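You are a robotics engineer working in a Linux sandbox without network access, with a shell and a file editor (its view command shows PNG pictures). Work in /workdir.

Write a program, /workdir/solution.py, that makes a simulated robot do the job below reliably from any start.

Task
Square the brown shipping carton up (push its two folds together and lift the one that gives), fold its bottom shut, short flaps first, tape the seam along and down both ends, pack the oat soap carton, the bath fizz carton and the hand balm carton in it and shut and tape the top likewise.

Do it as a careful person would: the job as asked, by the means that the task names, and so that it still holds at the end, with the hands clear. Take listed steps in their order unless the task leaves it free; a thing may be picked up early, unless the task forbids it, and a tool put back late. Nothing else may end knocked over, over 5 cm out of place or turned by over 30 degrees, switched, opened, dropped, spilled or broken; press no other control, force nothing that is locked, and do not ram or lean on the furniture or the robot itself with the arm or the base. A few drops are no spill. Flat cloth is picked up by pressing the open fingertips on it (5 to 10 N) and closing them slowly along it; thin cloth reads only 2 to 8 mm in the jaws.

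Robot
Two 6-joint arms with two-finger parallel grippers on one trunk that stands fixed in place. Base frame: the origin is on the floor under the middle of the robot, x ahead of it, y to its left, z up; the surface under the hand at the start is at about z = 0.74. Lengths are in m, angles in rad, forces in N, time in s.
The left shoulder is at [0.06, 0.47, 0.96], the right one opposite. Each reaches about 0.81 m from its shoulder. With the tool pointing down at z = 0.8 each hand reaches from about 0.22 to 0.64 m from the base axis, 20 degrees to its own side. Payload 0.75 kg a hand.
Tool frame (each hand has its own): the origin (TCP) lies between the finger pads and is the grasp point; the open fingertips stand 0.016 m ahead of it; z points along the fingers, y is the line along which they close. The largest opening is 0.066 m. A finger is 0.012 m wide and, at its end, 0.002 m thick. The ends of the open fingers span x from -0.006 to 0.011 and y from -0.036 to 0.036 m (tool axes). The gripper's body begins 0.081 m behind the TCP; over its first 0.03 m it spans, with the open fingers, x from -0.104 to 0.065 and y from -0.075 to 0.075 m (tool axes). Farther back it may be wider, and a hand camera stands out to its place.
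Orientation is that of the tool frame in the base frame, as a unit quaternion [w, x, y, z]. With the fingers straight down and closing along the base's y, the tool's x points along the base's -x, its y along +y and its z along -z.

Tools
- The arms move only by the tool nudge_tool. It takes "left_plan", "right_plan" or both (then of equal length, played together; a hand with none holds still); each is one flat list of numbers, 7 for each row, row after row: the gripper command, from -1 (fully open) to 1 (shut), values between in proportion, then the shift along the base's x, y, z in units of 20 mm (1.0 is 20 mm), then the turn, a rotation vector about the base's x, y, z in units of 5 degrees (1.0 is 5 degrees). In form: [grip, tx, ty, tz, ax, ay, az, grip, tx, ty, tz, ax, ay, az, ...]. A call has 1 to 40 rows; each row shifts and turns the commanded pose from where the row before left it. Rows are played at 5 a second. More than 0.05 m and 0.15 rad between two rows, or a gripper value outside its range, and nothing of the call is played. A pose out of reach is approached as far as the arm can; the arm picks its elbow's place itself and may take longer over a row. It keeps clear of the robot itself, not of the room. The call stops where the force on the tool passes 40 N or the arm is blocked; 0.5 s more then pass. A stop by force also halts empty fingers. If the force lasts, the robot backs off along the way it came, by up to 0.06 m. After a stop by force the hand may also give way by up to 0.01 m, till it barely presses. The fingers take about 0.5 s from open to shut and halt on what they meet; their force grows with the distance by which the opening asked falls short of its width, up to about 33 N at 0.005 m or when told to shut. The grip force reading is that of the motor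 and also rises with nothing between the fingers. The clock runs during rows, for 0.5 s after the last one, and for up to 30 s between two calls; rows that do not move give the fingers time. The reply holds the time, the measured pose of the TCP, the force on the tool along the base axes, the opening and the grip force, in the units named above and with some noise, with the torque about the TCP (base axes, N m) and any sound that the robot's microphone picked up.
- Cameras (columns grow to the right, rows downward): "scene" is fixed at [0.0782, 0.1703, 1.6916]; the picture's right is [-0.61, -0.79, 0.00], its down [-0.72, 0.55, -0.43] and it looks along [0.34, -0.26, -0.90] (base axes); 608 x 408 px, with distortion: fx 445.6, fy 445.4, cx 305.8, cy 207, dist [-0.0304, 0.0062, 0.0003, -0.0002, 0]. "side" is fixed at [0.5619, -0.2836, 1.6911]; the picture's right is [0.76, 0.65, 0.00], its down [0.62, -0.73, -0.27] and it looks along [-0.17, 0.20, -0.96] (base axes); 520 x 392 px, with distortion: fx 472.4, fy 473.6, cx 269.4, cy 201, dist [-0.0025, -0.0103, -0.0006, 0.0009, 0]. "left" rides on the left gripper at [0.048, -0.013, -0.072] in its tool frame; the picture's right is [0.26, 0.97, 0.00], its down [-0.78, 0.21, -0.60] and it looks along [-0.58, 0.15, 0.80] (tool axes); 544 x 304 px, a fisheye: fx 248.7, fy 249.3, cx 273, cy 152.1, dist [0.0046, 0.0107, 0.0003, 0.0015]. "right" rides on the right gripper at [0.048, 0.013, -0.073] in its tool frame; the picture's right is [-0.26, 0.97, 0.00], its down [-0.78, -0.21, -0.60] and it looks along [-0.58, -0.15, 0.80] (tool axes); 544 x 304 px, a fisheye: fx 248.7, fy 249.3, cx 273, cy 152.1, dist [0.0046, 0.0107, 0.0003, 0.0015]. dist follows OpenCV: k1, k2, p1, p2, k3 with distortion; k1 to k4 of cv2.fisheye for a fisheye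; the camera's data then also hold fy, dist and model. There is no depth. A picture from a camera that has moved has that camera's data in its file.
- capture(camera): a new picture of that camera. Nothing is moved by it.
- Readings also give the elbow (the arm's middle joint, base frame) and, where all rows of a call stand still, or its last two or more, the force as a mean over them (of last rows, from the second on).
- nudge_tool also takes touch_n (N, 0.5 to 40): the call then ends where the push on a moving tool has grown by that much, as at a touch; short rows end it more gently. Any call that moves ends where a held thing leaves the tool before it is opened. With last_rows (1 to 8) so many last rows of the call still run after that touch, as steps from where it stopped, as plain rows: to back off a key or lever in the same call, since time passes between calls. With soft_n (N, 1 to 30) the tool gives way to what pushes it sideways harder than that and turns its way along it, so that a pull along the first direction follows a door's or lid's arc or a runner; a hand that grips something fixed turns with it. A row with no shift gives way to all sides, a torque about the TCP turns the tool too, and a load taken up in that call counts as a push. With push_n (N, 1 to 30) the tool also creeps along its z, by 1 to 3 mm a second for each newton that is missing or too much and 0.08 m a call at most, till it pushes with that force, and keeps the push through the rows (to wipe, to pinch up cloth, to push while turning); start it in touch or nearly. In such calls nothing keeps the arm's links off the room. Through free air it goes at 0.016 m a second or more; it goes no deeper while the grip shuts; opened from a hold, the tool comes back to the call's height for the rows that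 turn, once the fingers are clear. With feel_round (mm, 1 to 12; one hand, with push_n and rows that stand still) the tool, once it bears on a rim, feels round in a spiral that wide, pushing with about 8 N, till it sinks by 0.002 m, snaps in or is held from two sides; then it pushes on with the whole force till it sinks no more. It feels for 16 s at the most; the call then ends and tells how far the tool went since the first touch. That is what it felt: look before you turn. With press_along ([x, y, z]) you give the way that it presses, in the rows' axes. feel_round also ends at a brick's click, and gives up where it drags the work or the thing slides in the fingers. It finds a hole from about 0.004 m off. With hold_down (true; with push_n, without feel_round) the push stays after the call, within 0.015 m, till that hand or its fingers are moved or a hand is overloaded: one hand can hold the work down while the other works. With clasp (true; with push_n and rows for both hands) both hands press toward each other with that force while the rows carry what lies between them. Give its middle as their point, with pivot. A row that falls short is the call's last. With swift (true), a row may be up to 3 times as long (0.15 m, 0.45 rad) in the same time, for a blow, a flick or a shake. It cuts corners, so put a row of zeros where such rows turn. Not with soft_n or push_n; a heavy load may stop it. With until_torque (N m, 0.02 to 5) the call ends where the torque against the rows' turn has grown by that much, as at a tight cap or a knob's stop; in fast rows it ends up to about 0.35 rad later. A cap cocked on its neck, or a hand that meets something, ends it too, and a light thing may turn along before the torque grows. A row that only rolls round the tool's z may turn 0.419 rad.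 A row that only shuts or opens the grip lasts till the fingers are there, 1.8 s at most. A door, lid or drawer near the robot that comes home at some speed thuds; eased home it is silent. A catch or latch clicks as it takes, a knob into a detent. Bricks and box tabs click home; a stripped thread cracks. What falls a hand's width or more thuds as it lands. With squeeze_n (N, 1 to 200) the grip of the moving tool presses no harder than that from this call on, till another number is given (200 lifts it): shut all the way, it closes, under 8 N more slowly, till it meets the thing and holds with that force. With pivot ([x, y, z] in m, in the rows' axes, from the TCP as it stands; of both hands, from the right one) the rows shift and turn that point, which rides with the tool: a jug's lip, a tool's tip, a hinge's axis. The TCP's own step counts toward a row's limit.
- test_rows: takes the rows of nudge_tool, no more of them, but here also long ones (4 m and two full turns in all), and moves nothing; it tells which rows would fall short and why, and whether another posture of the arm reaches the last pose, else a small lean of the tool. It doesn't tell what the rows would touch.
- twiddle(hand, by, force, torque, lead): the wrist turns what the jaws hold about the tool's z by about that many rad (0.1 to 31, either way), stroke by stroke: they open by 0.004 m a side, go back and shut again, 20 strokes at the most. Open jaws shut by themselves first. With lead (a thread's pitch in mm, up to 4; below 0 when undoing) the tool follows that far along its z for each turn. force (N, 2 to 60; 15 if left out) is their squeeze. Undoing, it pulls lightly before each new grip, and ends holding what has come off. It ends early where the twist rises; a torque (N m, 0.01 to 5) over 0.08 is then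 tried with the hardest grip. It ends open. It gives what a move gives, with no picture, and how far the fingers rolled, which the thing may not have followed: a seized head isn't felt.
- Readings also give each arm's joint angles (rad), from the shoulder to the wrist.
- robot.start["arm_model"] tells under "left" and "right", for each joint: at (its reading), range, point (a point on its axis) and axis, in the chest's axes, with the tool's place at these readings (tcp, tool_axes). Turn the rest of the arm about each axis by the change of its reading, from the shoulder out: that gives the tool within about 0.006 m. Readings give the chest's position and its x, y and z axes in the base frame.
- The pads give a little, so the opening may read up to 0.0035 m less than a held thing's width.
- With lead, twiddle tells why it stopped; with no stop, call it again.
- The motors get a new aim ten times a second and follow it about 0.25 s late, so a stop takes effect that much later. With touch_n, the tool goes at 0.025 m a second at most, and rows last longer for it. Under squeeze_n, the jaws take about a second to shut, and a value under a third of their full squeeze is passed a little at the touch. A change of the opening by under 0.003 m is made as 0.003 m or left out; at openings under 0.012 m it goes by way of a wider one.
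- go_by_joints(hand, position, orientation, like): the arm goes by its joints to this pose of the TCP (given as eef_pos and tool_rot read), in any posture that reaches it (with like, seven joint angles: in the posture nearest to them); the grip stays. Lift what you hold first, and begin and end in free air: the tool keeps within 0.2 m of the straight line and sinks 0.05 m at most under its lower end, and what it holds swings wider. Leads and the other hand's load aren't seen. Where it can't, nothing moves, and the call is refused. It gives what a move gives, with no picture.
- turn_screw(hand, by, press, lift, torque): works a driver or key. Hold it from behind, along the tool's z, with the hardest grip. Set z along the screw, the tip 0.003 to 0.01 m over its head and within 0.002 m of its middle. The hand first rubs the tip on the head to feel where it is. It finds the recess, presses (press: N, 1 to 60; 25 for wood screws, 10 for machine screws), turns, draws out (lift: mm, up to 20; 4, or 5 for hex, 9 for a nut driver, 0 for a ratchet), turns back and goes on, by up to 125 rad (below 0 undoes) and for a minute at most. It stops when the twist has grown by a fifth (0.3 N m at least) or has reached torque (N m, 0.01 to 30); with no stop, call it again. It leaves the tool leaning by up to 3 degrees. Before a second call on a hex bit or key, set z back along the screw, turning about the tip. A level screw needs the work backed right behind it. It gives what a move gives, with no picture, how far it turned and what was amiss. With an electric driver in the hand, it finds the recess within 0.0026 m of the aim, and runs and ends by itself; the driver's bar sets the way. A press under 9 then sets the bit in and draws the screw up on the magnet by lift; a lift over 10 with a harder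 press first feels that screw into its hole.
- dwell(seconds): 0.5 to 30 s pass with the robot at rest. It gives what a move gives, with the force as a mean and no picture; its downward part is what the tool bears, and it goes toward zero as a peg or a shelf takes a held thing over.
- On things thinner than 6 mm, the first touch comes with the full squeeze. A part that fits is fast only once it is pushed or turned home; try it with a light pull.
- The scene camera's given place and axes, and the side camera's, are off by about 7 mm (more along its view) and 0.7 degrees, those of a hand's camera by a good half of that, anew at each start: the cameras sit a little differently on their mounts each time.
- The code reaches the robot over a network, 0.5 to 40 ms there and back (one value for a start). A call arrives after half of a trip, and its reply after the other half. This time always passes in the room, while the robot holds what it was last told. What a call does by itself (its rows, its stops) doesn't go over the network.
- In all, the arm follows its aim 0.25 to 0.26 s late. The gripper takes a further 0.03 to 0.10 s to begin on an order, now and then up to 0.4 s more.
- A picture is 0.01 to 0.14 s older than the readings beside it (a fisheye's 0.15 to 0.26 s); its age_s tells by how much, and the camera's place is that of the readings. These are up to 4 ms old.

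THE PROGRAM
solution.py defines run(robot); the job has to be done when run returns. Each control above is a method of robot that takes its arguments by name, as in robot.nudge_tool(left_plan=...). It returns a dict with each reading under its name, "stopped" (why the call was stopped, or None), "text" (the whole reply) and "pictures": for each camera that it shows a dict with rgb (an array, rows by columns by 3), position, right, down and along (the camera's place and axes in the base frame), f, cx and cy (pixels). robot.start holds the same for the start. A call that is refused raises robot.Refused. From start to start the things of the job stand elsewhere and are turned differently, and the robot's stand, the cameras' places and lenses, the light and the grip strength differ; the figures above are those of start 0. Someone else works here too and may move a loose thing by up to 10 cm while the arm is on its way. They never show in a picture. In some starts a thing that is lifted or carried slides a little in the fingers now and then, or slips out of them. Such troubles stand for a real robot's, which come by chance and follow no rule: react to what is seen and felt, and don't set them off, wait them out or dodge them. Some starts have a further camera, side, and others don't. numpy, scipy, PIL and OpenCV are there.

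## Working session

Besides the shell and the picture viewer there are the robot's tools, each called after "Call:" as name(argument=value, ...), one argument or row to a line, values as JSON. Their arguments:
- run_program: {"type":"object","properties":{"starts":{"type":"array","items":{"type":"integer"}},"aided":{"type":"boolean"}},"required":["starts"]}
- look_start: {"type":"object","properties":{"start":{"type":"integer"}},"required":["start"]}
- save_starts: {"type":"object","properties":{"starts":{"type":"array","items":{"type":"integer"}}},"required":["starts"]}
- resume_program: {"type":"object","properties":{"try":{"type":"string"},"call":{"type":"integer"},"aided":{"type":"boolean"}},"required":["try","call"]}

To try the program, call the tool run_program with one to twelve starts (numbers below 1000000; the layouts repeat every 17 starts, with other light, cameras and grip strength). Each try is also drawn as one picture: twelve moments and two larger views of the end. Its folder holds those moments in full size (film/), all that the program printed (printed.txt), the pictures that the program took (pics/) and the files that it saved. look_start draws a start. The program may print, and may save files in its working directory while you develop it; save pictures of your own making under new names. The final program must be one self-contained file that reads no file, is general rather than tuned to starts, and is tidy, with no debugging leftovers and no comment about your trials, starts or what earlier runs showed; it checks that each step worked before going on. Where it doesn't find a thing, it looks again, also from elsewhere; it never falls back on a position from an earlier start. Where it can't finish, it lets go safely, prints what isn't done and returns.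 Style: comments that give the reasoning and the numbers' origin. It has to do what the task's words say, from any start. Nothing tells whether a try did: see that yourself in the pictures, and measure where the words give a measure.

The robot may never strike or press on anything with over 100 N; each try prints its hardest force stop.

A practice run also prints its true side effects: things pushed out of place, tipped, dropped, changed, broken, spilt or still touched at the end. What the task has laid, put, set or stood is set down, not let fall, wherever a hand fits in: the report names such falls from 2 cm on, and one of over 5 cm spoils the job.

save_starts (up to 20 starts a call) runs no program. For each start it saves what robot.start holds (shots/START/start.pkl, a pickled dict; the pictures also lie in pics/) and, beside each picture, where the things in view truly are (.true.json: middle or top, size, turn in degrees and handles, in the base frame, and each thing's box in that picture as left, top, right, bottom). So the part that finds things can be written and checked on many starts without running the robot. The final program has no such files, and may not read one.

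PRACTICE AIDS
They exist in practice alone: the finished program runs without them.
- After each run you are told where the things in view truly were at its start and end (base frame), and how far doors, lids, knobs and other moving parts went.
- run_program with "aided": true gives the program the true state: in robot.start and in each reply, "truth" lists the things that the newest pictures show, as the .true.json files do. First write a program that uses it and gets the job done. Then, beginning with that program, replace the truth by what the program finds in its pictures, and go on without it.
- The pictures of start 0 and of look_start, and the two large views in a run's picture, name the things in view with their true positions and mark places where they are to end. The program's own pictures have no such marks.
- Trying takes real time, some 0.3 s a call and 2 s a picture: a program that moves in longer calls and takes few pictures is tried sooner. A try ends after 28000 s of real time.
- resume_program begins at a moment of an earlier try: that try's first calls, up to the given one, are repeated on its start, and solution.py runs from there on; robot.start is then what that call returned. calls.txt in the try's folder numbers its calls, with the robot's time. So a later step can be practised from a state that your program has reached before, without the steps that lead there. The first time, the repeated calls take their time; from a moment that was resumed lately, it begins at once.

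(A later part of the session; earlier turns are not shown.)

```bash
cd /workdir; cat src/20_arm.py
```

```text
# ======================================================================================
# The arms
# ======================================================================================

# Link lengths and joint ranges are those of robot.start["arm_model"]. The reading's third
# joint is fixed at zero and left out. All poses in this program are of the fingertips.
UPPER_ARM = vec(0.0595, 0, 0.3)
FOREARM, WRIST_TO_TIP, TCP_TO_TIP = 0.3, 0.216, 0.016
CRANK = np.arctan2(UPPER_ARM[0], UPPER_ARM[2])
LOWEST = vec(-3.054, -1.815, CRANK + 10 * DEG, -3.054, -1.833, -3.054)  # elbow never straight
HIGHEST = vec(3.054, 1.222, 3.107, 3.054, 2.199, 3.054)
SWING = vec(0.5, 0.5, 0.4, 0.2, 0.2, 0.12)  # about how far the hand moves for each joint's radian
WIDEST = 0.066

# The joints act as springs with dry friction. STIFFNESS (N m per rad) is the force reading
# over the joints' lag; DRAG is the lag that is left after a move in free air.
STIFFNESS = vec(68, 220, 260, 54, 86, 13)
DRAG = vec(0.2, 0.5, 0.4, 0.1, 0.2, 0.1) * DEG
SAG = 8.0  # the arms also droop as if this weight hung from the wrist
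# The weight of such an arm, lumped at elbow, wrist and fingertips, and the torque (N m) that
# the shoulder can just lift. A stretched arm with the tape gun in its hand exceeds that.
OWN_WEIGHT, STALL = vec(8.6, 8.2, 3.2), 10.1
NO_LOAD = np.zeros(3), 0.0
A_TOUCH = 13  # newtons: more than the force reading jumps in free air, when the friction changes sides

# The right gripper, measured in pictures, in mm from the fingertips along the tool's axes.
# The left one is its mirror image.
GRIPPER = np.vstack([Block(vec(*low) / 1000, vec(*high) / 1000).skin() for low, high in (
    ((-35, -75, -118), (30, 75, -97)),     # finger rail
    ((30, 0, -114), (65, 28, -78)),        # hand camera
    ((-42, -25, -151), (20, 25, -116)),    # motor
    ((-122, -28, -154), (-40, 28, -114)),  # bracket with a second, larger camera
    ((-30, -36, -231), (30, 36, -151)))])  # wrist
# One finger: a chisel of 12 x 2 mm that swells to 56 x 26 mm over its first 54 mm.
FINGER = np.array([(side * (0.006 + 0.022 * swell), back * (0.002 + 0.024 * swell), -depth)
                   for depth in np.arange(0, 0.098, 0.009)
                   for swell in [min(1, depth / 0.054)]
                   for side in (-1, 0, 1) for back in (0, 1)])
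SLEEVE = 0.028 * Rz(np.arange(8) * np.pi / 4) @ X  # a ring round the forearm

# Where the hand cameras nominally sit, in the same axes (from the cameras' own data).
MOUNT = {"left": Frame(vec(0.048, -0.013, -0.089), turned([-0.544, -0.419, 1.264])),
         "right": Frame(vec(0.048, 0.013, -0.089), turned([-0.448, -0.583, 1.760]))}


@dataclass(frozen=True)
class Aim:
    """What a hand is to do: fingertip place, tool axes, opening, and a force to exert."""

    tip: np.ndarray
    R: np.ndarray
    gap: float = 0.0
    push: np.ndarray = field(default_factory=lambda: np.zeros(3))

    def but(self, **changes):
        return replace(self, **changes)

    def shifted(self, step):
        return replace(self, tip=self.tip + step)

    def toward(self, other, part):
        return Aim(self.tip + part * (other.tip - self.tip),
                   turned(part * turn_of(other.R @ self.R.T)) @ self.R,
                   self.gap + part * (other.gap - self.gap),
                   self.push + part * (other.push - self.push))

    def within(self, frame, swivel=0.0, spin=0.0):
        """This aim was given in `frame`; the same in the base frame. The hand may also be
        turned (degrees) about the upright through its tips, and about its own axis."""
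        R = Rz(swivel * DEG) @ self.R @ Rz(spin * DEG) if swivel or spin else self.R
        return Aim(frame(*self.tip), frame.R @ R, self.gap, frame.R @ self.push)


class Arm:
    """One arm: its kinematics, its calibration, its last readings and its last order."""

    def __init__(self, name):
        self.name = name
        self.side = 1 if name == "right" else -1  # also the end of the carton that it works at
        self.shoulder = vec(0.06, -0.47 * self.side, 0.96)
        # Six joint offsets, the camera's shift and turn on its mount, the base's shift.
        self.errors = np.zeros(15)
        self.slack = np.zeros(6)    # -1 to 1: which way each joint's friction last resisted
        self.bias = np.zeros(6)     # correction of place and turn, found by `Rig.trim`
        self.contact = np.zeros(3)  # the point that does the work, in the tool's axes
        self.load = NO_LOAD         # (middle in the tool's axes, weight) of a held thing
        self.held = None            # points on it, in the tool's axes
        self.cargo = None           # its name
        self.put_back = None        # a function that takes it back to where it lay
        self.aim = self.wanted = self.ordered = self.accepted = None
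        self.angles = self.residue = self.force = self.gap = None

    # ---- kinematics

    def links(self, q, nominal=False):
        """Fingertip frame, then a point on each joint's axis and that axis."""
        shoulder = self.shoulder if nominal else self.shoulder + self.errors[12:]
        upper = Rz(self.side * q[0]) @ Ry(q[1])
        fore = upper @ Ry(q[2])
        rolled = fore @ Rz(self.side * q[3])
        R = rolled @ Ry(q[4]) @ Rz(self.side * q[5])
        elbow = shoulder + upper @ UPPER_ARM
        wrist = elbow + FOREARM * fore[:, 2]
        points = np.array([shoulder, shoulder, elbow, elbow, wrist, wrist])
        axes = np.array([self.side * Z, upper[:, 1], upper[:, 1], self.side * fore[:, 2],
                         rolled[:, 1], self.side * R[:, 2]])
        return Frame(wrist + WRIST_TO_TIP * R[:, 2], R), points, axes

    def jacobian(self, q, point):
        _, points, axes = self.links(q)
        return np.vstack([np.cross(axes, point - points).T, axes.T])

    def solve(self, tip, R, bend=1):
        """Joint angles for one pose or many. `bend` is the sign of the wrist's bend."""
        x, y, z = np.moveaxis(tip - WRIST_TO_TIP * R[..., 2] - self.shoulder - self.errors[12:], -1, 0)
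        upper, out = length(UPPER_ARM), np.hypot(x, y)
        cosine = (out ** 2 + z ** 2 - upper ** 2 - FOREARM ** 2) / (2 * upper * FOREARM)
        elbow = np.arccos(np.clip(cosine, -1, 1))
        waist = np.arctan2(y, x)
        lift = np.arctan2(out, z) - np.arctan2(FOREARM * np.sin(elbow), upper + FOREARM * np.cos(elbow))
        M = Ry(-lift - elbow) @ Rz(-waist) @ R
        return np.stack([self.side * waist, lift - CRANK, elbow + CRANK,
                         self.side * np.arctan2(bend * M[..., 1, 2], bend * M[..., 0, 2]),
                         bend * np.arccos(np.clip(M[..., 2, 2], -1, 1)),
                         self.side * np.arctan2(bend * M[..., 2, 1], -bend * M[..., 2, 0])], -1)

    def room(self, q):
        """The least angle left to a joint's end, or to a straight wrist (which is singular)."""
        read = q - self.errors[:6]
        return min(np.min(read - LOWEST), np.min(HIGHEST - read), np.min(np.abs(read[..., 4])))

    def comfortable(self, q):
        """Whether a posture is fit to be chosen freely. A nearly straight elbow can snap through."""
        return self.room(q) > 5 * DEG and q[2] > CRANK + 35 * DEG

    def reserve(self, q, load):
        """The torque that the shoulder has left for lifting."""
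        hand, points, axes = self.links(q)
        levers = np.vstack([points[2], points[4], hand.p, hand(*load[0])]) - points[0]
        return STALL - np.r_[OWN_WEIGHT, load[1]] @ np.cross(Z, levers) @ axes[1]

    def best_bend(self, aims):
        """The room along a path, and the bend that gives it. A joint that jumps has none.
        With 12 degrees of room, the present bend is kept."""
        tips, turns = np.array([a.tip for a in aims]), np.array([a.R for a in aims])
        paths = {bend: self.solve(tips, turns, bend) for bend in (self.bend, -self.bend)}
        return max(((-1 if (np.abs(np.diff(q, axis=0)) > np.pi / 2).any() else self.room(q), bend) for bend, q in paths.items()),
                   key=lambda choice: min(choice[0], 12 * DEG))

    def shape(self, q, gap, held, bare=0.0):
        """Points on forearm, gripper and what it holds, without the fingers' first `bare` m."""
        hand, (_, _, elbow, _, wrist, _), axes = self.links(q)
        finger = FINGER[FINGER[:, 2] <= -bare] + gap / 2 * Y
        own = [GRIPPER * (1, self.side, 1), finger, finger * (1, -1, 1)]
        if held is not None:
            own.append(held)
        ring = SLEEVE @ axes_from(axes[3], axes[2]).T
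        forearm = np.linspace(elbow, wrist, 12)[:, None] + ring
        return np.vstack([hand.world(np.vstack(own)), forearm.reshape(-1, 3)])

    def cloud(self):
        """The arm's present shape, ready for asking distances."""
        return cKDTree(self.shape(self.q, self.gap, self.held))

    # ---- readings

    def take(self, reply):
        self.angles = np.delete(reply[self.name + "_joint angles"], 2)
        tcp = self.links(self.angles, nominal=True)[0](0, 0, -TCP_TO_TIP)
        self.residue = reply[self.name + "_eef_pos"] - tcp  # the place is read more finely
        self.force = np.array(reply[self.name + "_wrist_force"])
        self.gap = reply[self.name + "_width"]

    @property
    def q(self):
        return self.angles + self.errors[:6]

    @property
    def frame(self):
        hand = self.links(self.q)[0]
        return Frame(hand.p + self.residue, hand.R)

    @property
    def tip(self):
        return self.frame.p

    @property
    def bend(self):
        return 1 if self.wanted[4] >= 0 else -1

    @property
    def miss(self):
        """How far the working point and the tool's turn are from the aim."""
        place = Frame(self.aim.tip, self.aim.R)(*self.contact) - self.frame(*self.contact)
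        return np.r_[place, turn_of(self.aim.R @ self.frame.R.T)]

    @property
    def busy(self):
        return self.aim.push.any()

    def accept_pose(self):
        """After a stop, the robot's order is the pose that the arm has reached."""
        self.aim = Aim(self.tip, self.frame.R, self.aim.gap if self.aim else min(self.gap, WIDEST))
        self.wanted, self.ordered = self.q, self.links(self.angles, nominal=True)[0]
        self.bias, self.slack = np.zeros(6), np.zeros(6)
        self.accepted = self.aim, self.wanted, self.ordered, self.slack

    def forget_held(self):
        self.contact, self.load = np.zeros(3), NO_LOAD
        self.held = self.cargo = self.put_back = None

    # ---- orders

    def order(self, aim, bend=None):
        """The joint angles and the pose to ask for, so that the true hand does `aim`."""
        R = turned(self.bias[3:]) @ aim.R
        tip = aim.tip + self.bias[:3] + (aim.R - R) @ self.contact
        q = min((self.solve(tip, R, b) for b in ([bend] if bend else [1, -1])),
                key=lambda option: np.abs(option - self.wanted).sum())
        # A force comes from winding the joints' springs up by its torque. The robot takes a
        # lag of 0.13 rad for a blocked arm.
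        forces = (self.contact, aim.push), (-WRIST_TO_TIP * Z, SAG * Z), (self.load[0], self.load[1] * Z)
        torque = sum(force @ self.jacobian(q, tip + R @ point)[:3] for point, force in forces)
        q = q + np.clip(torque / STIFFNESS, -0.105, 0.105)
        # Friction changes sides within the first quarter of a degree of a joint's move.
        self.slack = np.clip(self.slack + (q - self.wanted) / (0.25 * DEG), -1, 1)
        self.aim, self.wanted = aim, q
        angles = q - self.errors[:6] + self.slack * DRAG
        self.ordered = self.links(angles, nominal=True)[0]
        return angles, self.ordered


def listed(way):
    return way if isinstance(way, list) else [way]


def tcp_of(frame):
    return frame(0, 0, -TCP_TO_TIP)


def parked(arm):
    """High up and out at the side, where a hand is in nobody's way; and the wrist's bend there."""
    return Aim(vec(0.3, -0.45 * arm.side, 1.03), DOWN, arm.aim.gap), 1


class Rig:
    """Both arms, and the blocks that they have to keep clear of."""

    def __init__(self, robot):
        self.robot = robot
        self.left, self.right = self.arms = Arm("left"), Arm("right")
        self.sounds = ""
        self.random = np.random.default_rng(0)
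        # The robot's platform overhangs the table, 0.1 m higher, up to x = 0.183.
        self.things = {"table": [Block((0, -1, 0.5), (1.2, 1, TABLE))],
                       "platform": [Block((-0.25, -0.65, 0.77), (0.186, 0.65, 0.842))]}
        for arm in self.arms:
            arm.take(robot.start)
            arm.accept_pose()

    def blocks(self, *without):
        return [b for name, blocks in self.things.items() if name not in without for b in blocks]

    def other(self, arm):
        return self.left if arm is self.right else self.right

    def call(self, control, **arguments):
        """Use one of the robot's controls, and keep the arms' orders in step with the robot's."""
        try:
            reply = getattr(self.robot, control)(**arguments)
        except self.robot.Refused as why:
            for arm in self.arms:
                arm.aim, arm.wanted, arm.ordered, arm.slack = arm.accepted
            raise Refusal(f"the robot refused a move: {why}") from None
        self.sounds += "".join(line for line in reply["text"].split("\n") if "heard" in line)
        if "left_eef_pos" not in reply:
            return reply
        for arm in self.arms:
            arm.take(reply)
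            aim, bias = arm.aim, arm.bias
            if reply["stopped"] or f"{arm.name} hand out of reach" in reply["text"]:
                arm.accept_pose()
            if arm.name + "_plan" not in arguments and arguments.get("hand") != arm.name:
                arm.aim, arm.bias = aim, bias  # a bystander takes its aim up again
            arm.accepted = arm.aim, arm.wanted, arm.ordered, arm.slack
        for arm in self.arms:
            # Nothing that is carried is under 19 mm thick.
            if arm.held is not None and (arm.gap < 0.012 or f"({arm.name} hand): the held thing" in (reply["stopped"] or "")):
                name, points = arm.cargo, arm.frame.world(arm.held)
                self.things[name] = [Block(vec(*points.min(0)[:2], TABLE), vec(*points.max(0)[:2], TABLE + 0.06))]
                arm.forget_held()
                raise Trouble(f"the {name} slipped out of the {arm.name} hand")
        return reply

    def move(self, ways, step=0.02, turn=5 * DEG, rest=1, **options):
        """Lead one hand or both through aims, {arm: aim or list of aims}, in straight lines.

        A row takes 0.2 s, so `step` and `turn` set the speed; `rest` rows stand still at the end.
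        """
        ways = {arm: [arm.aim] + listed(way) for arm, way in ways.items()}
        rows = []
        for legs in zip(*(zip(way, way[1:]) for way in ways.values())):
            count = 1 + int(max(max(length(b.tip - a.tip) / step, length(turn_of(b.R @ a.R.T)) / turn,
                                    length(b.push - a.push) / 3) for a, b in legs) - 1e-6)
            rows += [[a.toward(b, (k + 1) / count) for a, b in legs] for k in range(count)]
        rows += rows[-1:] * rest
        while rows:
            plans, sent = {arm: [] for arm in ways}, []
            while rows and len(sent) < 34:  # a call takes 40 rows at the most
                sent += self.add_row(plans, rows[0]) * [rows.pop(0)]
            stopped = self.call("nudge_tool", **{a.name + "_plan": p for a, p in plans.items()}, **options)["stopped"]
            if stopped:
                for arm in self.arms:
                    if arm.busy:  # the stop has taken its force off as well
                        self.move({arm: arm.aim}, rest=0)
                # The robot also stops when a flap that was only pinched leaves the fingers.
                if "held thing" not in stopped:
                    raise Trouble(stopped)
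                row = re.search(r"row (\d+)", stopped)
                rows[:0] = sent[int(row[1]):] if row else []

    @staticmethod
    def add_row(plans, aims):
        """Add a row for each hand, in nudge_tool's units. Returns into how many it had to be cut."""
        steps = []
        for arm, aim in zip(plans, aims):
            before = arm.ordered
            after = arm.order(aim)[1]
            steps.append((tcp_of(after) - tcp_of(before), turn_of(after.R @ before.R.T)))
        count = 1 + int(max(max(length(shift) / 0.045, length(turn) / 0.14) for shift, turn in steps))
        for plan, aim, (shift, turn) in zip(plans.values(), aims, steps):
            grip = np.clip(1 - 2 * aim.gap / WIDEST, -1, 1)
            plan += [float(n) for n in (grip, *shift / count / 0.02, *turn / count / (5 * DEG))] * count
        return count

    def trim(self, *arms, tries=2, within=0.0015, only=None, at_most=0.025):
        """Correct the orders by what the hands still miss; `only` along one direction or two."""
        for _ in range(tries):
            todo = []
            for arm in arms:
                miss = arm.miss if only is None else np.r_[np.atleast_2d(only) @ arm.miss[:3] @ np.atleast_2d(only), 0, 0, 0]
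                if length(miss[:3]) > at_most:
                    raise Trouble(f"something holds the {arm.name} hand back")
                if length(miss[:3]) > within or length(miss[3:]) > 1 * DEG:
                    arm.bias = arm.bias + miss
                    todo.append(arm)
            if not todo:
                return
            self.move({arm: arm.aim for arm in todo}, rest=2)

    def bear(self, arm, normal, tries=3):
        """In contact the surface decides where the tips are. Move the order along its normal
        to there, so that the hand presses with just the force of its aim."""
        for _ in range(tries):
            if abs(arm.miss[:3] @ normal) > 0.012:
                raise Trouble(f"the {arm.name} hand does not bear on what it should")
            beyond = -(arm.miss + arm.bias)[:3] @ normal
            if abs(beyond) > 0.0007:
                arm.bias = arm.bias + np.r_[beyond * normal, 0, 0, 0]
                self.move({arm: arm.aim}, rest=2)

    def grip(self, arm, gap, **options):
        self.move({arm: arm.aim.but(gap=gap)}, rest=2, **options)

    # ---- moves through free air

    def travel(self, goals):
        """Take hands to aims, {arm: (aim, bend)}, by their joints and round whatever is in the way.

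        The hand with the easier way goes first. If there is none, a free hand makes room.
        """
        waiting, refusals = dict(goals), 0
        free = [arm for arm in self.arms if not arm.busy]
        while waiting:
            routes = ((arm, self.route(arm, *goal, attempts, straight=not refusals))
                      for attempts in (0, 40, 400) for arm, goal in waiting.items())
            arm, route = next(((arm, route) for arm, route in routes if route), (None, None))
            if route:
                try:
                    self.follow(arm, route, waiting[arm][0].gap)
                    del waiting[arm]
                except Refusal:
                    refusals += 1
                    if refusals > 3:
                        raise
            else:
                arm = next((arm for arm in free if self.other(arm) in waiting), None)
                route = arm and self.route(arm, *parked(arm), 400)
                if not route:
                    raise Trouble("the hands find no free way")
                self.follow(arm, route, arm.aim.gap)
            free = [other for other in free if other is not arm]

    def park(self, *arms):
        self.travel({arm: parked(arm) for arm in arms})

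    def follow(self, arm, route, gap):
        if abs(gap - arm.aim.gap) > 0.002:
            self.move({arm: arm.aim.but(gap=gap)}, rest=0)
        arm.bias = np.zeros(6)
        for start, end in zip(route, route[1:]):
            # Short legs keep go_by_joints on the line in joint space that was checked.
            stops = np.linspace(start, end, 2 + int(np.max(np.abs(end - start) / vec(45, 45, 45, 100, 70, 120) / DEG)))
            for here, there in zip(stops, stops[1:]):
                aims = [Aim(hand.p, hand.R, gap) for hand in (arm.links(q)[0] for q in np.linspace(here, there, 9)[1:])]
                try:
                    self.go_by_joints(arm, aims[-1], np.sign(there[4]))
                except Refusal:
                    # It wants more room than it needs. Rows can go the same way, but not through a straight wrist.
                    if here[4] * there[4] < 0:
                        raise
                    self.move({arm: aims}, step=0.03, turn=7 * DEG)

    def go_by_joints(self, arm, aim, bend):
        angles, ordered = arm.order(aim, bend)
        stopped = self.call("go_by_joints", hand=arm.name, position=tcp_of(ordered).tolist(),
                            orientation=np.roll(Rotation.from_matrix(ordered.R).as_quat(), 1).tolist(),
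                            like=np.insert(angles, 2, 0).tolist())["stopped"]
        if stopped:
            raise Trouble(stopped)

    def route(self, arm, aim, bend, attempts, straight=True):
        """Joint angles from here to an aim: straight if that is free, else over random stations."""
        blocks, neighbour = self.blocks(), self.other(arm).cloud()

        def margins(q):
            # As shares of what is wanted: 25 mm from things, 45 mm from the other arm, 0.5 N m.
            points = arm.shape(q, aim.gap, arm.held)
            return vec(clearance(points, blocks) / 0.025, neighbour.query(points, distance_upper_bound=0.06)[0].min() / 0.045,
                       arm.reserve(q, arm.load) / 0.5)

        start, goal = arm.solve(arm.aim.tip, arm.aim.R, arm.bend), arm.solve(aim.tip, aim.R, bend)
        if arm.room(goal) <= 0 or margins(goal)[1] < 0.33:
            return None
        ends = [(q, margins(q) - 0.12) for q in (start, goal)]

        def passable(a, b):
            # Near an end that has less than the whole margins itself, less will do.
            line = np.linspace(a, b, 3 + int(np.abs(b - a) @ SWING / 0.025))
            return all((margins(q) >= np.min([np.ones(3)] + [own + 1.2 * np.abs(q - end).max() for end, own in ends], 0)).all()
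                       for q in self.random.permutation(line))

        def station(near, scatter):
            hand = arm.links(near)[0]
            inward = (arm.shoulder - hand.p) * (1, 1, 0) * self.random.uniform(0, 0.3) * (arm.reserve(near, arm.load) < 1.5)
            q = arm.solve(hand.p + inward + self.random.uniform(0.03, 0.2) * Z, hand.R, np.sign(near[4]))
            return q + scatter * self.random.normal(size=6) * vec(0.3, 0.2, 0.2, 0.4, 0.3, 0.4)

        if straight and passable(start, goal):
            return [start, goal]
        trees = [[start]], [[goal]]
        for attempt in range(attempts):
            grown, facing = trees[attempt % 2], trees[1 - attempt % 2]
            branch = grown[self.random.integers(len(grown))]
            q = station(branch[-1], min(1.5, attempt / 40))
            x, _, z = arm.links(q)[0].p  # only over the table is the room known
            if len(branch) < 3 and x > 0.14 and z < 1.35 and arm.comfortable(q) and passable(branch[-1], q):
                grown.append(branch + [q])
                for match in sorted(facing, key=len)[:8]:
                    if passable(q, match[-1]):
                        return (branch + [q] + match[::-1])[::1 if attempt % 2 == 0 else -1]
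        return None
```

```bash
cd /workdir; cat src/62_squaring.py; cat src/50_things.py
```

```text
# ======================================================================================
# Squaring the carton up, and rolling it over
# ======================================================================================

OVERBENT = 135 * DEG  # the creases spring back by some 45 degrees, so the walls go this far


def at_left_fold(out=0.0, up=0.0, push=0.0, slant=30):
    """Fingertips as a stop for the left fold. Pressed to the table, they cannot ride over it."""
    return Aim(vec(-END - out, 0, up), slanted(0, slant, -90), push=vec(push, 0, 0 if up else -4))


def at_right_fold(angle, out=0.0, up=0.0, push=0.0):
    """Fingertips on the right fold, which swings about the far end of the wall on the table.

    At first they must meet the edge of the upper layer, 9 mm up; the lower one only locks.
    """
    tip = vec(RIGHT_FOLD - 0.15, 0, 0.009 + up) + (0.15 + out) * (Ry(-angle) @ X)
    return Aim(tip, slanted(180, min(45, 22 + 0.3 * angle / DEG), 90), push=-push * X)


def in_the_notch(angle, out=0.0, press=0.0):
    """The same fold has become a corner, with a notch between the edges of its two walls."""
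    return at_right_fold(angle, out, up=-0.005).but(push=-press * vec(0.25, 0, 1))


def squaring_needs(cell):
    stages = [Carton(BASE, "lying", skew=90 * DEG - angle) for angle in DEG * vec(2, 20, 40, 90, 135)]
    rising = [in_the_notch(angle) for angle in np.linspace(0, OVERBENT, 4)[1:]]
    return Needs([Way(cell.left, [at_left_fold(0.04, 0.1), at_left_fold(0.012), at_left_fold(slant=38)], SWIVELS[:3], EITHER_WAY),
                  Way(cell.right, [at_right_fold(0, 0.03, 0.1), at_right_fold(0, 0.012), *rising], SWIVELS[:3], EITHER_WAY)],
                 np.vstack([stage.outline() for stage in stages]), on_table(0.39, -0.16, -85 * DEG))


def prise_open(cell, stance):
    """Push the folds together and lift the right one, until the layers part."""
    left, right = cell.arms

    def squeeze(angle, force, up):
        stance.move({left: at_left_fold(push=force), right: at_right_fold(angle * DEG, up=up, push=force)}, step=0.005, rest=2)
        if max(length(arm.tip - arm.aim.tip) for arm in cell.arms) > 0.02:
            raise Trouble("a fingertip slipped off its fold")
        return length(right.tip - left.tip)

    # The layer's edge is 3.5 mm thick, which is too fine for the pictures: feel for the table.
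    stance.move({left: at_left_fold(0.012, 0.02), right: at_right_fold(0, 0.015, 0.02)})
    stance.move({left: at_left_fold(0.007, 0.005), right: at_right_fold(0, 0.015, -0.002)}, step=0.005)
    for up in -0.0065, -0.008, -0.0095, -0.011:
        stance.move({left: at_left_fold(0.006), right: at_right_fold(0, 0.015, up).but(push=-5 * Z)}, step=0.003, rest=2)
        if right.force[2] > 9:
            break
    level = stance.tip(right)[2] - 0.0007  # the fingers' own give
    for height, force in (0, 19), (0.001, 22), (-0.001, 22), (0, 26), (0.0015, 26), (-0.0015, 26):
        stance.move({left: at_left_fold(0.003), right: at_right_fold(0, 0.005, level + height)}, step=0.005, rest=2)
        cell.trim(right, within=0.0005, tries=4, only=Z)
        stance.move({right: at_right_fold(0, -0.006, level + height)}, step=0.004, rest=0)
        squeeze(0, 8, level + height)
        span = squeeze(0, force, level + height)
        # The folds come 5 mm closer by 20 degrees, unless the carton only tilts as a whole.
        if squeeze(20, 0.7 * force, level + height) < span - 0.0027:
            return
        squeeze(0, 8, level + height)
    raise Trouble("the fold did not give")


def square(cell):
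    """Open the carton into a tube, and bend its walls on past square. It may be part open already."""
    left, right = cell.arms
    needs, flat = squaring_needs(cell), cell.carton.posture == "flat"
    if not flat:
        bring(cell, needs, least=0.05)
    elif not bring(cell, needs, dragging, least=0.55) and not bring(cell, needs, steering, least=0.4):
        # It has to be turned, which takes both hands, but lies out of their reach.
        bring(cell, Needs(steering(cell, cell.carton.frame), Carton(BASE).outline(), needs.usual), dragging)
        bring(cell, needs, steering)
    stance = stand_by(cell, *needs.ways)
    if flat:
        prise_open(cell, stance)
        opened = 20 * DEG
    else:
        opened = min(90 * DEG - cell.carton.skew, 80 * DEG)
        stance.move({left: at_left_fold(0.012, 0.02), right: in_the_notch(opened, 0.025)}, rest=2)
        cell.trim(left, right)
        stance.move({left: [at_left_fold(0.007, 0.003), at_left_fold(0.004)],
                     right: [in_the_notch(opened, out) for out in (0.01, 0)]}, step=0.004)
    # The left hand leans back as its wall comes up. Then it has to leave, and the right one
    # pins the carton to the table.
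    rising = [(at_left_fold(push=5, slant=slant), at_right_fold(angle * DEG, up=up, push=push)) for angle, slant, up, push
              in ((30, 30, 0, 5), (45, 33, 0, 5), (60, 36, 0, 5), (72, 38, -0.003, 4), (85, 38, -0.005, 4)) if angle * DEG > opened]
    rising.append((rising[-1][0], in_the_notch(85 * DEG, press=14)))
    stance.move(dict(zip(cell.arms, map(list, zip(*rising)))), step=0.005, rest=2)
    if length(right.tip - right.aim.tip) > 0.02:
        raise Trouble("the walls did not come up")
    cell.bear(right, Z)
    stance.move({left: [at_left_fold(0.005, 0.003, slant=38), at_left_fold(0.03, 0.03, slant=38), at_left_fold(0.09, 0.25)]}, rest=0)
    stance.move({right: [in_the_notch(angle, press=press) for angle, press in zip(np.linspace(85 * DEG, OVERBENT, 9),
                                                                                  np.linspace(14, 8, 9))]}, step=0.007, rest=20)
    stance.move({right: [in_the_notch(angle, out) for angle, out in zip(np.linspace(OVERBENT, 70 * DEG, 7),
                                                                        np.geomspace(0.001, 0.06, 7))]}, step=0.01)
    cell.note_carton(Carton(stance.site, "lying", skew=4 * DEG))
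    locate(cell, cell.carton)


def rolling(cell):
    """Ways for two hands that clasp the end walls, lift the carton 20 mm clear, and roll it.

    A quarter turn stands it up, and half a turn takes it from bottom up to upright. The fingertips
    pass on only some 0.03 N m, so the axis has to go nearly through the centre of gravity. That lies
    63 mm above a shut bottom, by the card's areas; at 74 mm, the hands just keep off the table.
    """
    carton, above = cell.carton, 0.074
    if carton.lies:
        sense = -1 if carton.posture == "bottom near" else 1
        axis = vec(HALF_WIDTH * np.sin(carton.skew), sense * (DEPTH / 2 - above), HALF_WIDTH + CARD / 2)
        angles = -sense * np.arange(0, 91, 15)
    else:
        axis, angles = vec(0, 0, carton.rim - above), -np.arange(90, 271, 15)
    around = (carton.frame.local(carton.outline()) - axis) @ Rx((angles[0] - angles) * DEG)
    depths = -around[..., 2].min(1)
    heights = np.maximum.accumulate(depths) + 0.02
    stages = [(angles[0], axis[2]), *zip(angles, heights), (angles[-1], depths[-1] + CARD / 2)]
    ways = []
    for arm in cell.arms:
        # The hands point 9 degrees down from square at their walls. The joints' friction may take 4 N off the push.
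        along = [Aim(vec(axis[0] + arm.side * END, axis[1], height),
                     turned(carton.skew * Rx(angle * DEG) @ Y) @ slanted(90 + 90 * arm.side, 81, -arm.side * angle),
                     push=-11 * arm.side * X) for angle, height in stages]
        coming, going = ([aim.but(push=0 * X).shifted(vec(arm.side * out, 0, up))
                          for out, up in ((0.05, 0.1), (0.015, 0.003), (0, 0))] for aim in (along[0], along[-1]))
        ways.append(Way(arm, coming + along + going[::-1], spins=(0, -90 * arm.side, 180)))
    swept = np.vstack([points + (*axis[:2], height) for points, height in zip(around[::2], heights[::2])])
    return Needs(ways, swept, on_table(0.37, -0.2, -90 * DEG))


def shut_postures(frame):
    return [Carton(frame, "bottom up", SHUT, taped=True), *(Carton(frame, posture) for posture in ("upright", *FALLEN))]


def roll(cell):
    bring(cell, rolling(cell))
    stance = stand_by(cell, *rolling(cell).ways)
    ways = rolling(cell).ways
    carry(cell, stance, ways, [4, 6, 8])
    frame = stance.site @ Frame((ways[0].aims[-3].tip + ways[1].aims[-3].tip) / 2 * (1, 1, 0), np.eye(3))
    expected = shut_postures(frame) if cell.sealed else [Carton(frame, "bottom up", skew=cell.carton.skew)]
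    cell.things["carton"] += expected[0].blocks()
    locate(cell, *expected)
# ======================================================================================
# The things on the table. Their sizes were measured in calibrated pictures.
# ======================================================================================

# The carton's frame lies on the table under its middle: u (x) runs along its length, away
# from the left arm, and v (y) across it. Sizes are between the middles of the walls.
HALF_LENGTH, HALF_WIDTH, DEPTH, FLAP, CARD = 0.112, 0.077, 0.101, 0.076, 0.0035
UNDER = 0.004        # the short flaps hinge this much lower, to go under the long ones
RIGHT_FOLD = 0.26    # u of the flat carton's far fold; its near one is at -END
END = HALF_LENGTH + CARD / 2  # u of an end wall's outer face
# Flap angles from upright, inward: the short ones at -u and +u, the long ones at -v and +v.
OPEN, TUCKED, SHUT = DEG * vec(0, 0, 0, 0), DEG * vec(90, 90, 0, 0), DEG * vec(90, 90, 90, 90)
FALLEN = "bottom near", "bottom far"  # on its side, with its taped bottom toward -v or +v


def flat_shape():
    """The border of the upper layer: a short and a long wall, with slots between their flaps."""
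    half = 0.001 * vec((-113, 0, 6), (-113, 50, 6), (-109, 50, 6), (-109, 123.5, 6), (38, 123.5, 11),
                       (38, 51, 11), (42, 51, 12), (42, 126.5, 12), (256, 126.5, 12), (256, 50, 12),
                       (260, 50, 12), (260, 0, 12))
    return np.array([line(a, b) for border in (half, half * (1, -1, 1)) for a, b in zip(border, border[1:])])


def tube_shape(upper, lower):
    """The squared carton about its middle, with the flaps at both ends folded as given.
    A crease that was never folded does not show, so there the flap is part of its wall."""
    plates = []
    for side in -1, 1:
        for long, out, along, half in ((0, side * X, Y, HALF_LENGTH), (1, side * Y, X, HALF_WIDTH)):
            width, rise = HALF_LENGTH + HALF_WIDTH - half, DEPTH / 2 - UNDER * (1 - long)
            corner, ends = half * out - width * along, []
            for up, angles in (Z, upper), (-Z, lower):
                angle = angles[2 * long + (side > 0)]
                ends.append((rise if angle else rise + FLAP) * up)
                if angle:
                    plates.append(plate(corner + rise * up + 0.002 * along, (2 * width - 0.004) * along,
                                        FLAP * (np.cos(angle) * up - np.sin(angle) * out)))
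            plates.append(plate(corner + ends[1], 2 * width * along, ends[0] - ends[1]))
    return np.array(plates)


@dataclass(frozen=True)
class Carton:
    """Where the carton is and how far the work on it has got."""

    frame: Frame
    posture: str = "flat"  # then "lying" (squared), "bottom up" and "upright"; or one of FALLEN
    flaps: np.ndarray = field(default_factory=OPEN.copy)  # those at its upper end
    skew: float = 0.0      # how far its end walls, going up or toward +v, lean toward +u
    taped: bool = False    # at its upper end, so that no flap shows

    def but(self, **changes):
        return replace(self, **changes)

    @property
    def lies(self):
        return self.posture in ("lying", *FALLEN)

    @property
    def rim(self):
        """Height of the upper long flaps' hinges; bottom up, it stands on its top flaps."""
        return DEPTH + (FLAP if self.posture == "bottom up" else CARD)

    @property
    def mouth(self):
        return self.frame @ Frame(self.rim * Z, np.eye(3))

    @property
    def bottom(self):
        """The frame of its bottom, once that is shut; z points outward."""
        v, z, turn = {"bottom up": (0, self.rim, 0), "upright": (0, CARD, 180), "bottom near": (-DEPTH / 2, HALF_WIDTH, 90),
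                      "bottom far": (DEPTH / 2, HALF_WIDTH, -90)}[self.posture]
        return self.frame @ Frame(vec(0, v, z), Rx(turn * DEG))

    def shape(self):
        if self.posture == "flat":
            return flat_shape()
        leaning = np.array([X, Rz(-self.skew) @ Y, Z])
        if self.taped:
            size = vec(2 * END, 2 * HALF_WIDTH + CARD, self.rim + CARD / 2)
            return cuboid(size, size * Z / 2) @ leaning
        shape = tube_shape(SHUT if self.posture == "bottom near" else self.flaps,
                           SHUT if self.posture in ("bottom far", "upright") else OPEN)
        if self.lies:
            return (shape + HALF_WIDTH * Y) @ leaning @ Rx(90 * DEG).T + CARD / 2 * Z
        return shape @ leaning + (self.rim - DEPTH / 2) * Z

    def outline(self):
        """Points along all its edges."""
        shape = self.frame.world(self.shape())
        return points_on(shape, *stations(shape, 0.02))[0]

    def blocks(self):
        corners = self.shape().reshape(-1, 3)
        return [Block(corners.min(0) - CARD / 2, corners.max(0) + CARD / 2, self.frame)]


def fit_carton(views, guess, spread):
    """The carton as the views show it, the share of its edges found, the doubt about its place,
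    and its height error. `spread` is how far off the guess may be."""
    def carton_at(x, y, yaw, height, skew, *flaps):
        return guess.but(frame=on_table(x, y, yaw, height), skew=skew, flaps=flaps * np.sign(guess.flaps))

    def shape_at(*numbers):
        carton = carton_at(*numbers)
        return carton.frame.world(carton.shape())

    (x, y, yaw, height, *angles), found, doubt = fit(
        shape_at, (*guess.frame.p[:2], guess.frame.yaw, 0, guess.skew, *guess.flaps),
        (spread, spread, 5 * spread, 0.003, 10 * spread, *[6 * DEG] * 4), tones(views), (16, 12, 8, 5, 3, 2.5))
    return carton_at(x, y, yaw, 0, *angles), found, doubt[:2].max(), height


def find_carton(views, expected, reach=0.12, turn=36 * DEG):
    """The carton near where it is expected, the share of its edges found, and its height error."""
    yaws = expected.frame.yaw + np.arange(-turn, turn + DEG, 3 * DEG)
    carton, found, doubt, height = max((fit_carton(views, expected.but(frame=on_table(*place)), 0.01) for place
                                        in likely_places(expected.shape(), views, expected.frame.p, reach, yaws)),
                                       key=lambda result: result[1])
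    # One face alone can fit well and still leave the place open.
    return carton, found * (doubt < 0.0015), height


def tape_seen(views, end):
    """For spots along the seam of that end of the carton, and 30 mm down both end walls: whether
    any view shows stuck tape there. It is a deeper orange than the card on either side of it."""
    def shows(view, spot, normal):
        across = end.world(spot + np.outer((-0.008, 0, 0.008, -0.05, -0.042, 0.042, 0.05), Y))
        (warmth,), (valid,) = view.read(view.warmth, view.pixels(across)[None])
        return (unit(view.eye.p - across[1]) @ end.R @ normal > 0.15 and valid[:3].all() and valid[3:].any()
                and np.median(warmth[:3]) - np.median(warmth[3:][valid[3:]]) > 0.2)

    spots = [(vec(side * END, 0, -down), side * X) for side in (-1, 1) for down in (0.01, 0.02, 0.03)]
    spots += [(vec(u, 0, CARD / 2), Z) for u in np.linspace(-0.1, 0.1, 11)]
    return np.array([any(shows(view, *spot) for view in views) for spot in spots])


# The goods: name, colour of the pack, size. They lie on a board 8 mm thick.
GOODS = {"oat soap carton": ("yellow", vec(0.086, 0.052, 0.032)),
         "bath fizz carton": ("purple", vec(0.104, 0.048, 0.040)),
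         "hand balm carton": ("teal", vec(0.128, 0.038, 0.034))}
BOARD = vec(0.18, 0.24, 0.008)


def find_good(views, name, near, reach, floor=TABLE, behind=()):
    """A pack as a block with its long side along x, or None. It may have tipped on its side."""
    colour, size = GOODS[name]
    images, results = painted(views, colour), []
    for patch in patches(images, near, reach, floor + 0.02)[:2]:
        middle = patch.mean(0)
        along = np.linalg.svd(patch - middle, full_matrices=False)[2][0]
        for sides, turn in itertools.product((size, size[[0, 2, 1]]), (0, 35 * DEG, -35 * DEG)):
            def shape_at(*numbers):
                return on_table(*numbers).world(cuboid(sides))

            spread = (0.02, 0.02, 20 * DEG, 0.004)
            guess = (*middle[:2], np.arctan2(along[1], along[0]) + turn, floor - TABLE + sides[2] / 2)
            numbers, outline, _ = fit(shape_at, guess, spread, images, (20, 12, 8, 5, 3), behind)
            numbers, edges, _ = fit(shape_at, numbers, spread, tones(views), (3, 2.5), behind)
            if outline > 0.3 and edges > 0.5:
                results.append((outline + edges, Block(-sides / 2, sides / 2, on_table(*numbers))))
            if outline + edges > 1.3:
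                break
    return max(results, key=lambda result: result[0])[1] if results else None


def find_board(views, goods):
    """The board under the goods, which lie in a row across it."""
    middle = np.mean([good.frame.p for good in goods], 0)
    shape = plate(BOARD * (-0.5, -0.5, 1), BOARD * X, BOARD * Y)[None]
    cover = np.vstack([good.frame.world(cuboid(2 * good.half)) for good in goods])
    fits = [fit(lambda *numbers: on_table(*numbers).world(shape), place, (0.01, 0.01, 3 * DEG), tones(views),
                (8, 5, 3), cover) for place in likely_places(shape, views, middle, 0.06, np.arange(0, 180, 4) * DEG, 2)]
    return Block(BOARD * (-0.5, -0.5, 0), BOARD * (0.5, 0.5, 1), on_table(*max(fits, key=lambda r: r[1])[0]))


# The tape gun's frame: origin in the middle of its roller, x toward its nose, y toward the
# roll, z along the roller. It lies on its side, with z up.
ROLLER, ROLL = 0.012, vec(-0.1048, 0.0593, 0)
HANDLE, HANDLE_SIZE = vec(-0.2283, 0.0308, 0), vec(0.127, 0.019, 0.0275)
GUN_HEIGHT, GUN_WEIGHT, GUN_MIDDLE = 0.028, 4.5, vec(-0.115, 0.045, 0)
GUN_SHAPE = np.vstack([ring(0.054, ROLL + 0.026 * Z), ring(0.0365, ROLL + 0.0275 * Z), cuboid(HANDLE_SIZE, HANDLE)])


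def gun_blocks(frame):
    return [Block(ROLL - (0.052, 0.052, 0.028), ROLL + (0.052, 0.052, 0.029), frame),
            Block(vec(-0.175, -0.002, -0.028), vec(-0.05, 0.06, -0.022), frame),  # side plate
            Block(vec(-0.05, -0.012, -0.028), vec(0.012, 0.03, 0.027), frame),    # tape, roller and blade
            Block(HANDLE - HANDLE_SIZE / 2, HANDLE + HANDLE_SIZE / 2, frame)]


def find_gun(views, near, reach):
    """The frame of the gun as it lies, or None. The red handle and hub give the first guess."""
    results = []
    for patch in patches(painted(views, "red"), near, reach, TABLE + 0.045)[:3]:
        middle = patch.mean(0)
        _, extent, (along, *_) = np.linalg.svd(patch - middle, full_matrices=False)
        for turn in (0, np.pi) if extent[0] > 2 * extent[1] else ():
            yaw = np.arctan2(along[1], along[0]) + turn
            numbers, found, _ = fit(lambda *n: on_table(*n).world(GUN_SHAPE - HANDLE), (*middle[:2], yaw, GUN_HEIGHT),
                                    (0.015, 0.015, 6 * DEG, 0.003), tones(views), (16, 12, 8, 5, 3, 2.5))
            frame = on_table(*numbers) @ Frame(-HANDLE, np.eye(3))
            if found > 0.55 and patches(painted(views, "orange"), frame(*ROLL), 0.04, TABLE + 0.045):
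                results.append((found, frame))
    return max(results, key=lambda result: result[0])[1] if results else None


def find_leaflet(points, random):
    """The instruction sheet that leans behind the work: the steep plane with the most features."""
    points = points[(np.abs(points - (0.75, -0.2, TABLE + 0.15)) < (0.3, 0.45, 0.13)).all(1)]
    trios = points[random.integers(len(points), size=(400, 3))]
    normals = unit(np.cross(trios[:, 1] - trios[:, 0], trios[:, 2] - trios[:, 0]) + 1e-12)
    near = np.abs(normals @ points.T - (normals * trios[:, 0]).sum(1)[:, None]) < 0.004
    face = points[near[np.argmax(near.sum(1) * (np.abs(normals[:, 2]) < 0.8))]]
    back = np.linalg.svd(face - face.mean(0), full_matrices=False)[2][2]
    frame = Frame(face.mean(0), axes_from(back * np.sign(back[0]), Z))
    low, high = np.percentile(frame.local(face), (0.5, 99.5), axis=0)
    return Block(vec(low[0] - 0.05, low[1] - 0.025, -0.002), vec(high[0] + 0.03, high[1] + 0.025, 0.1), frame)
```

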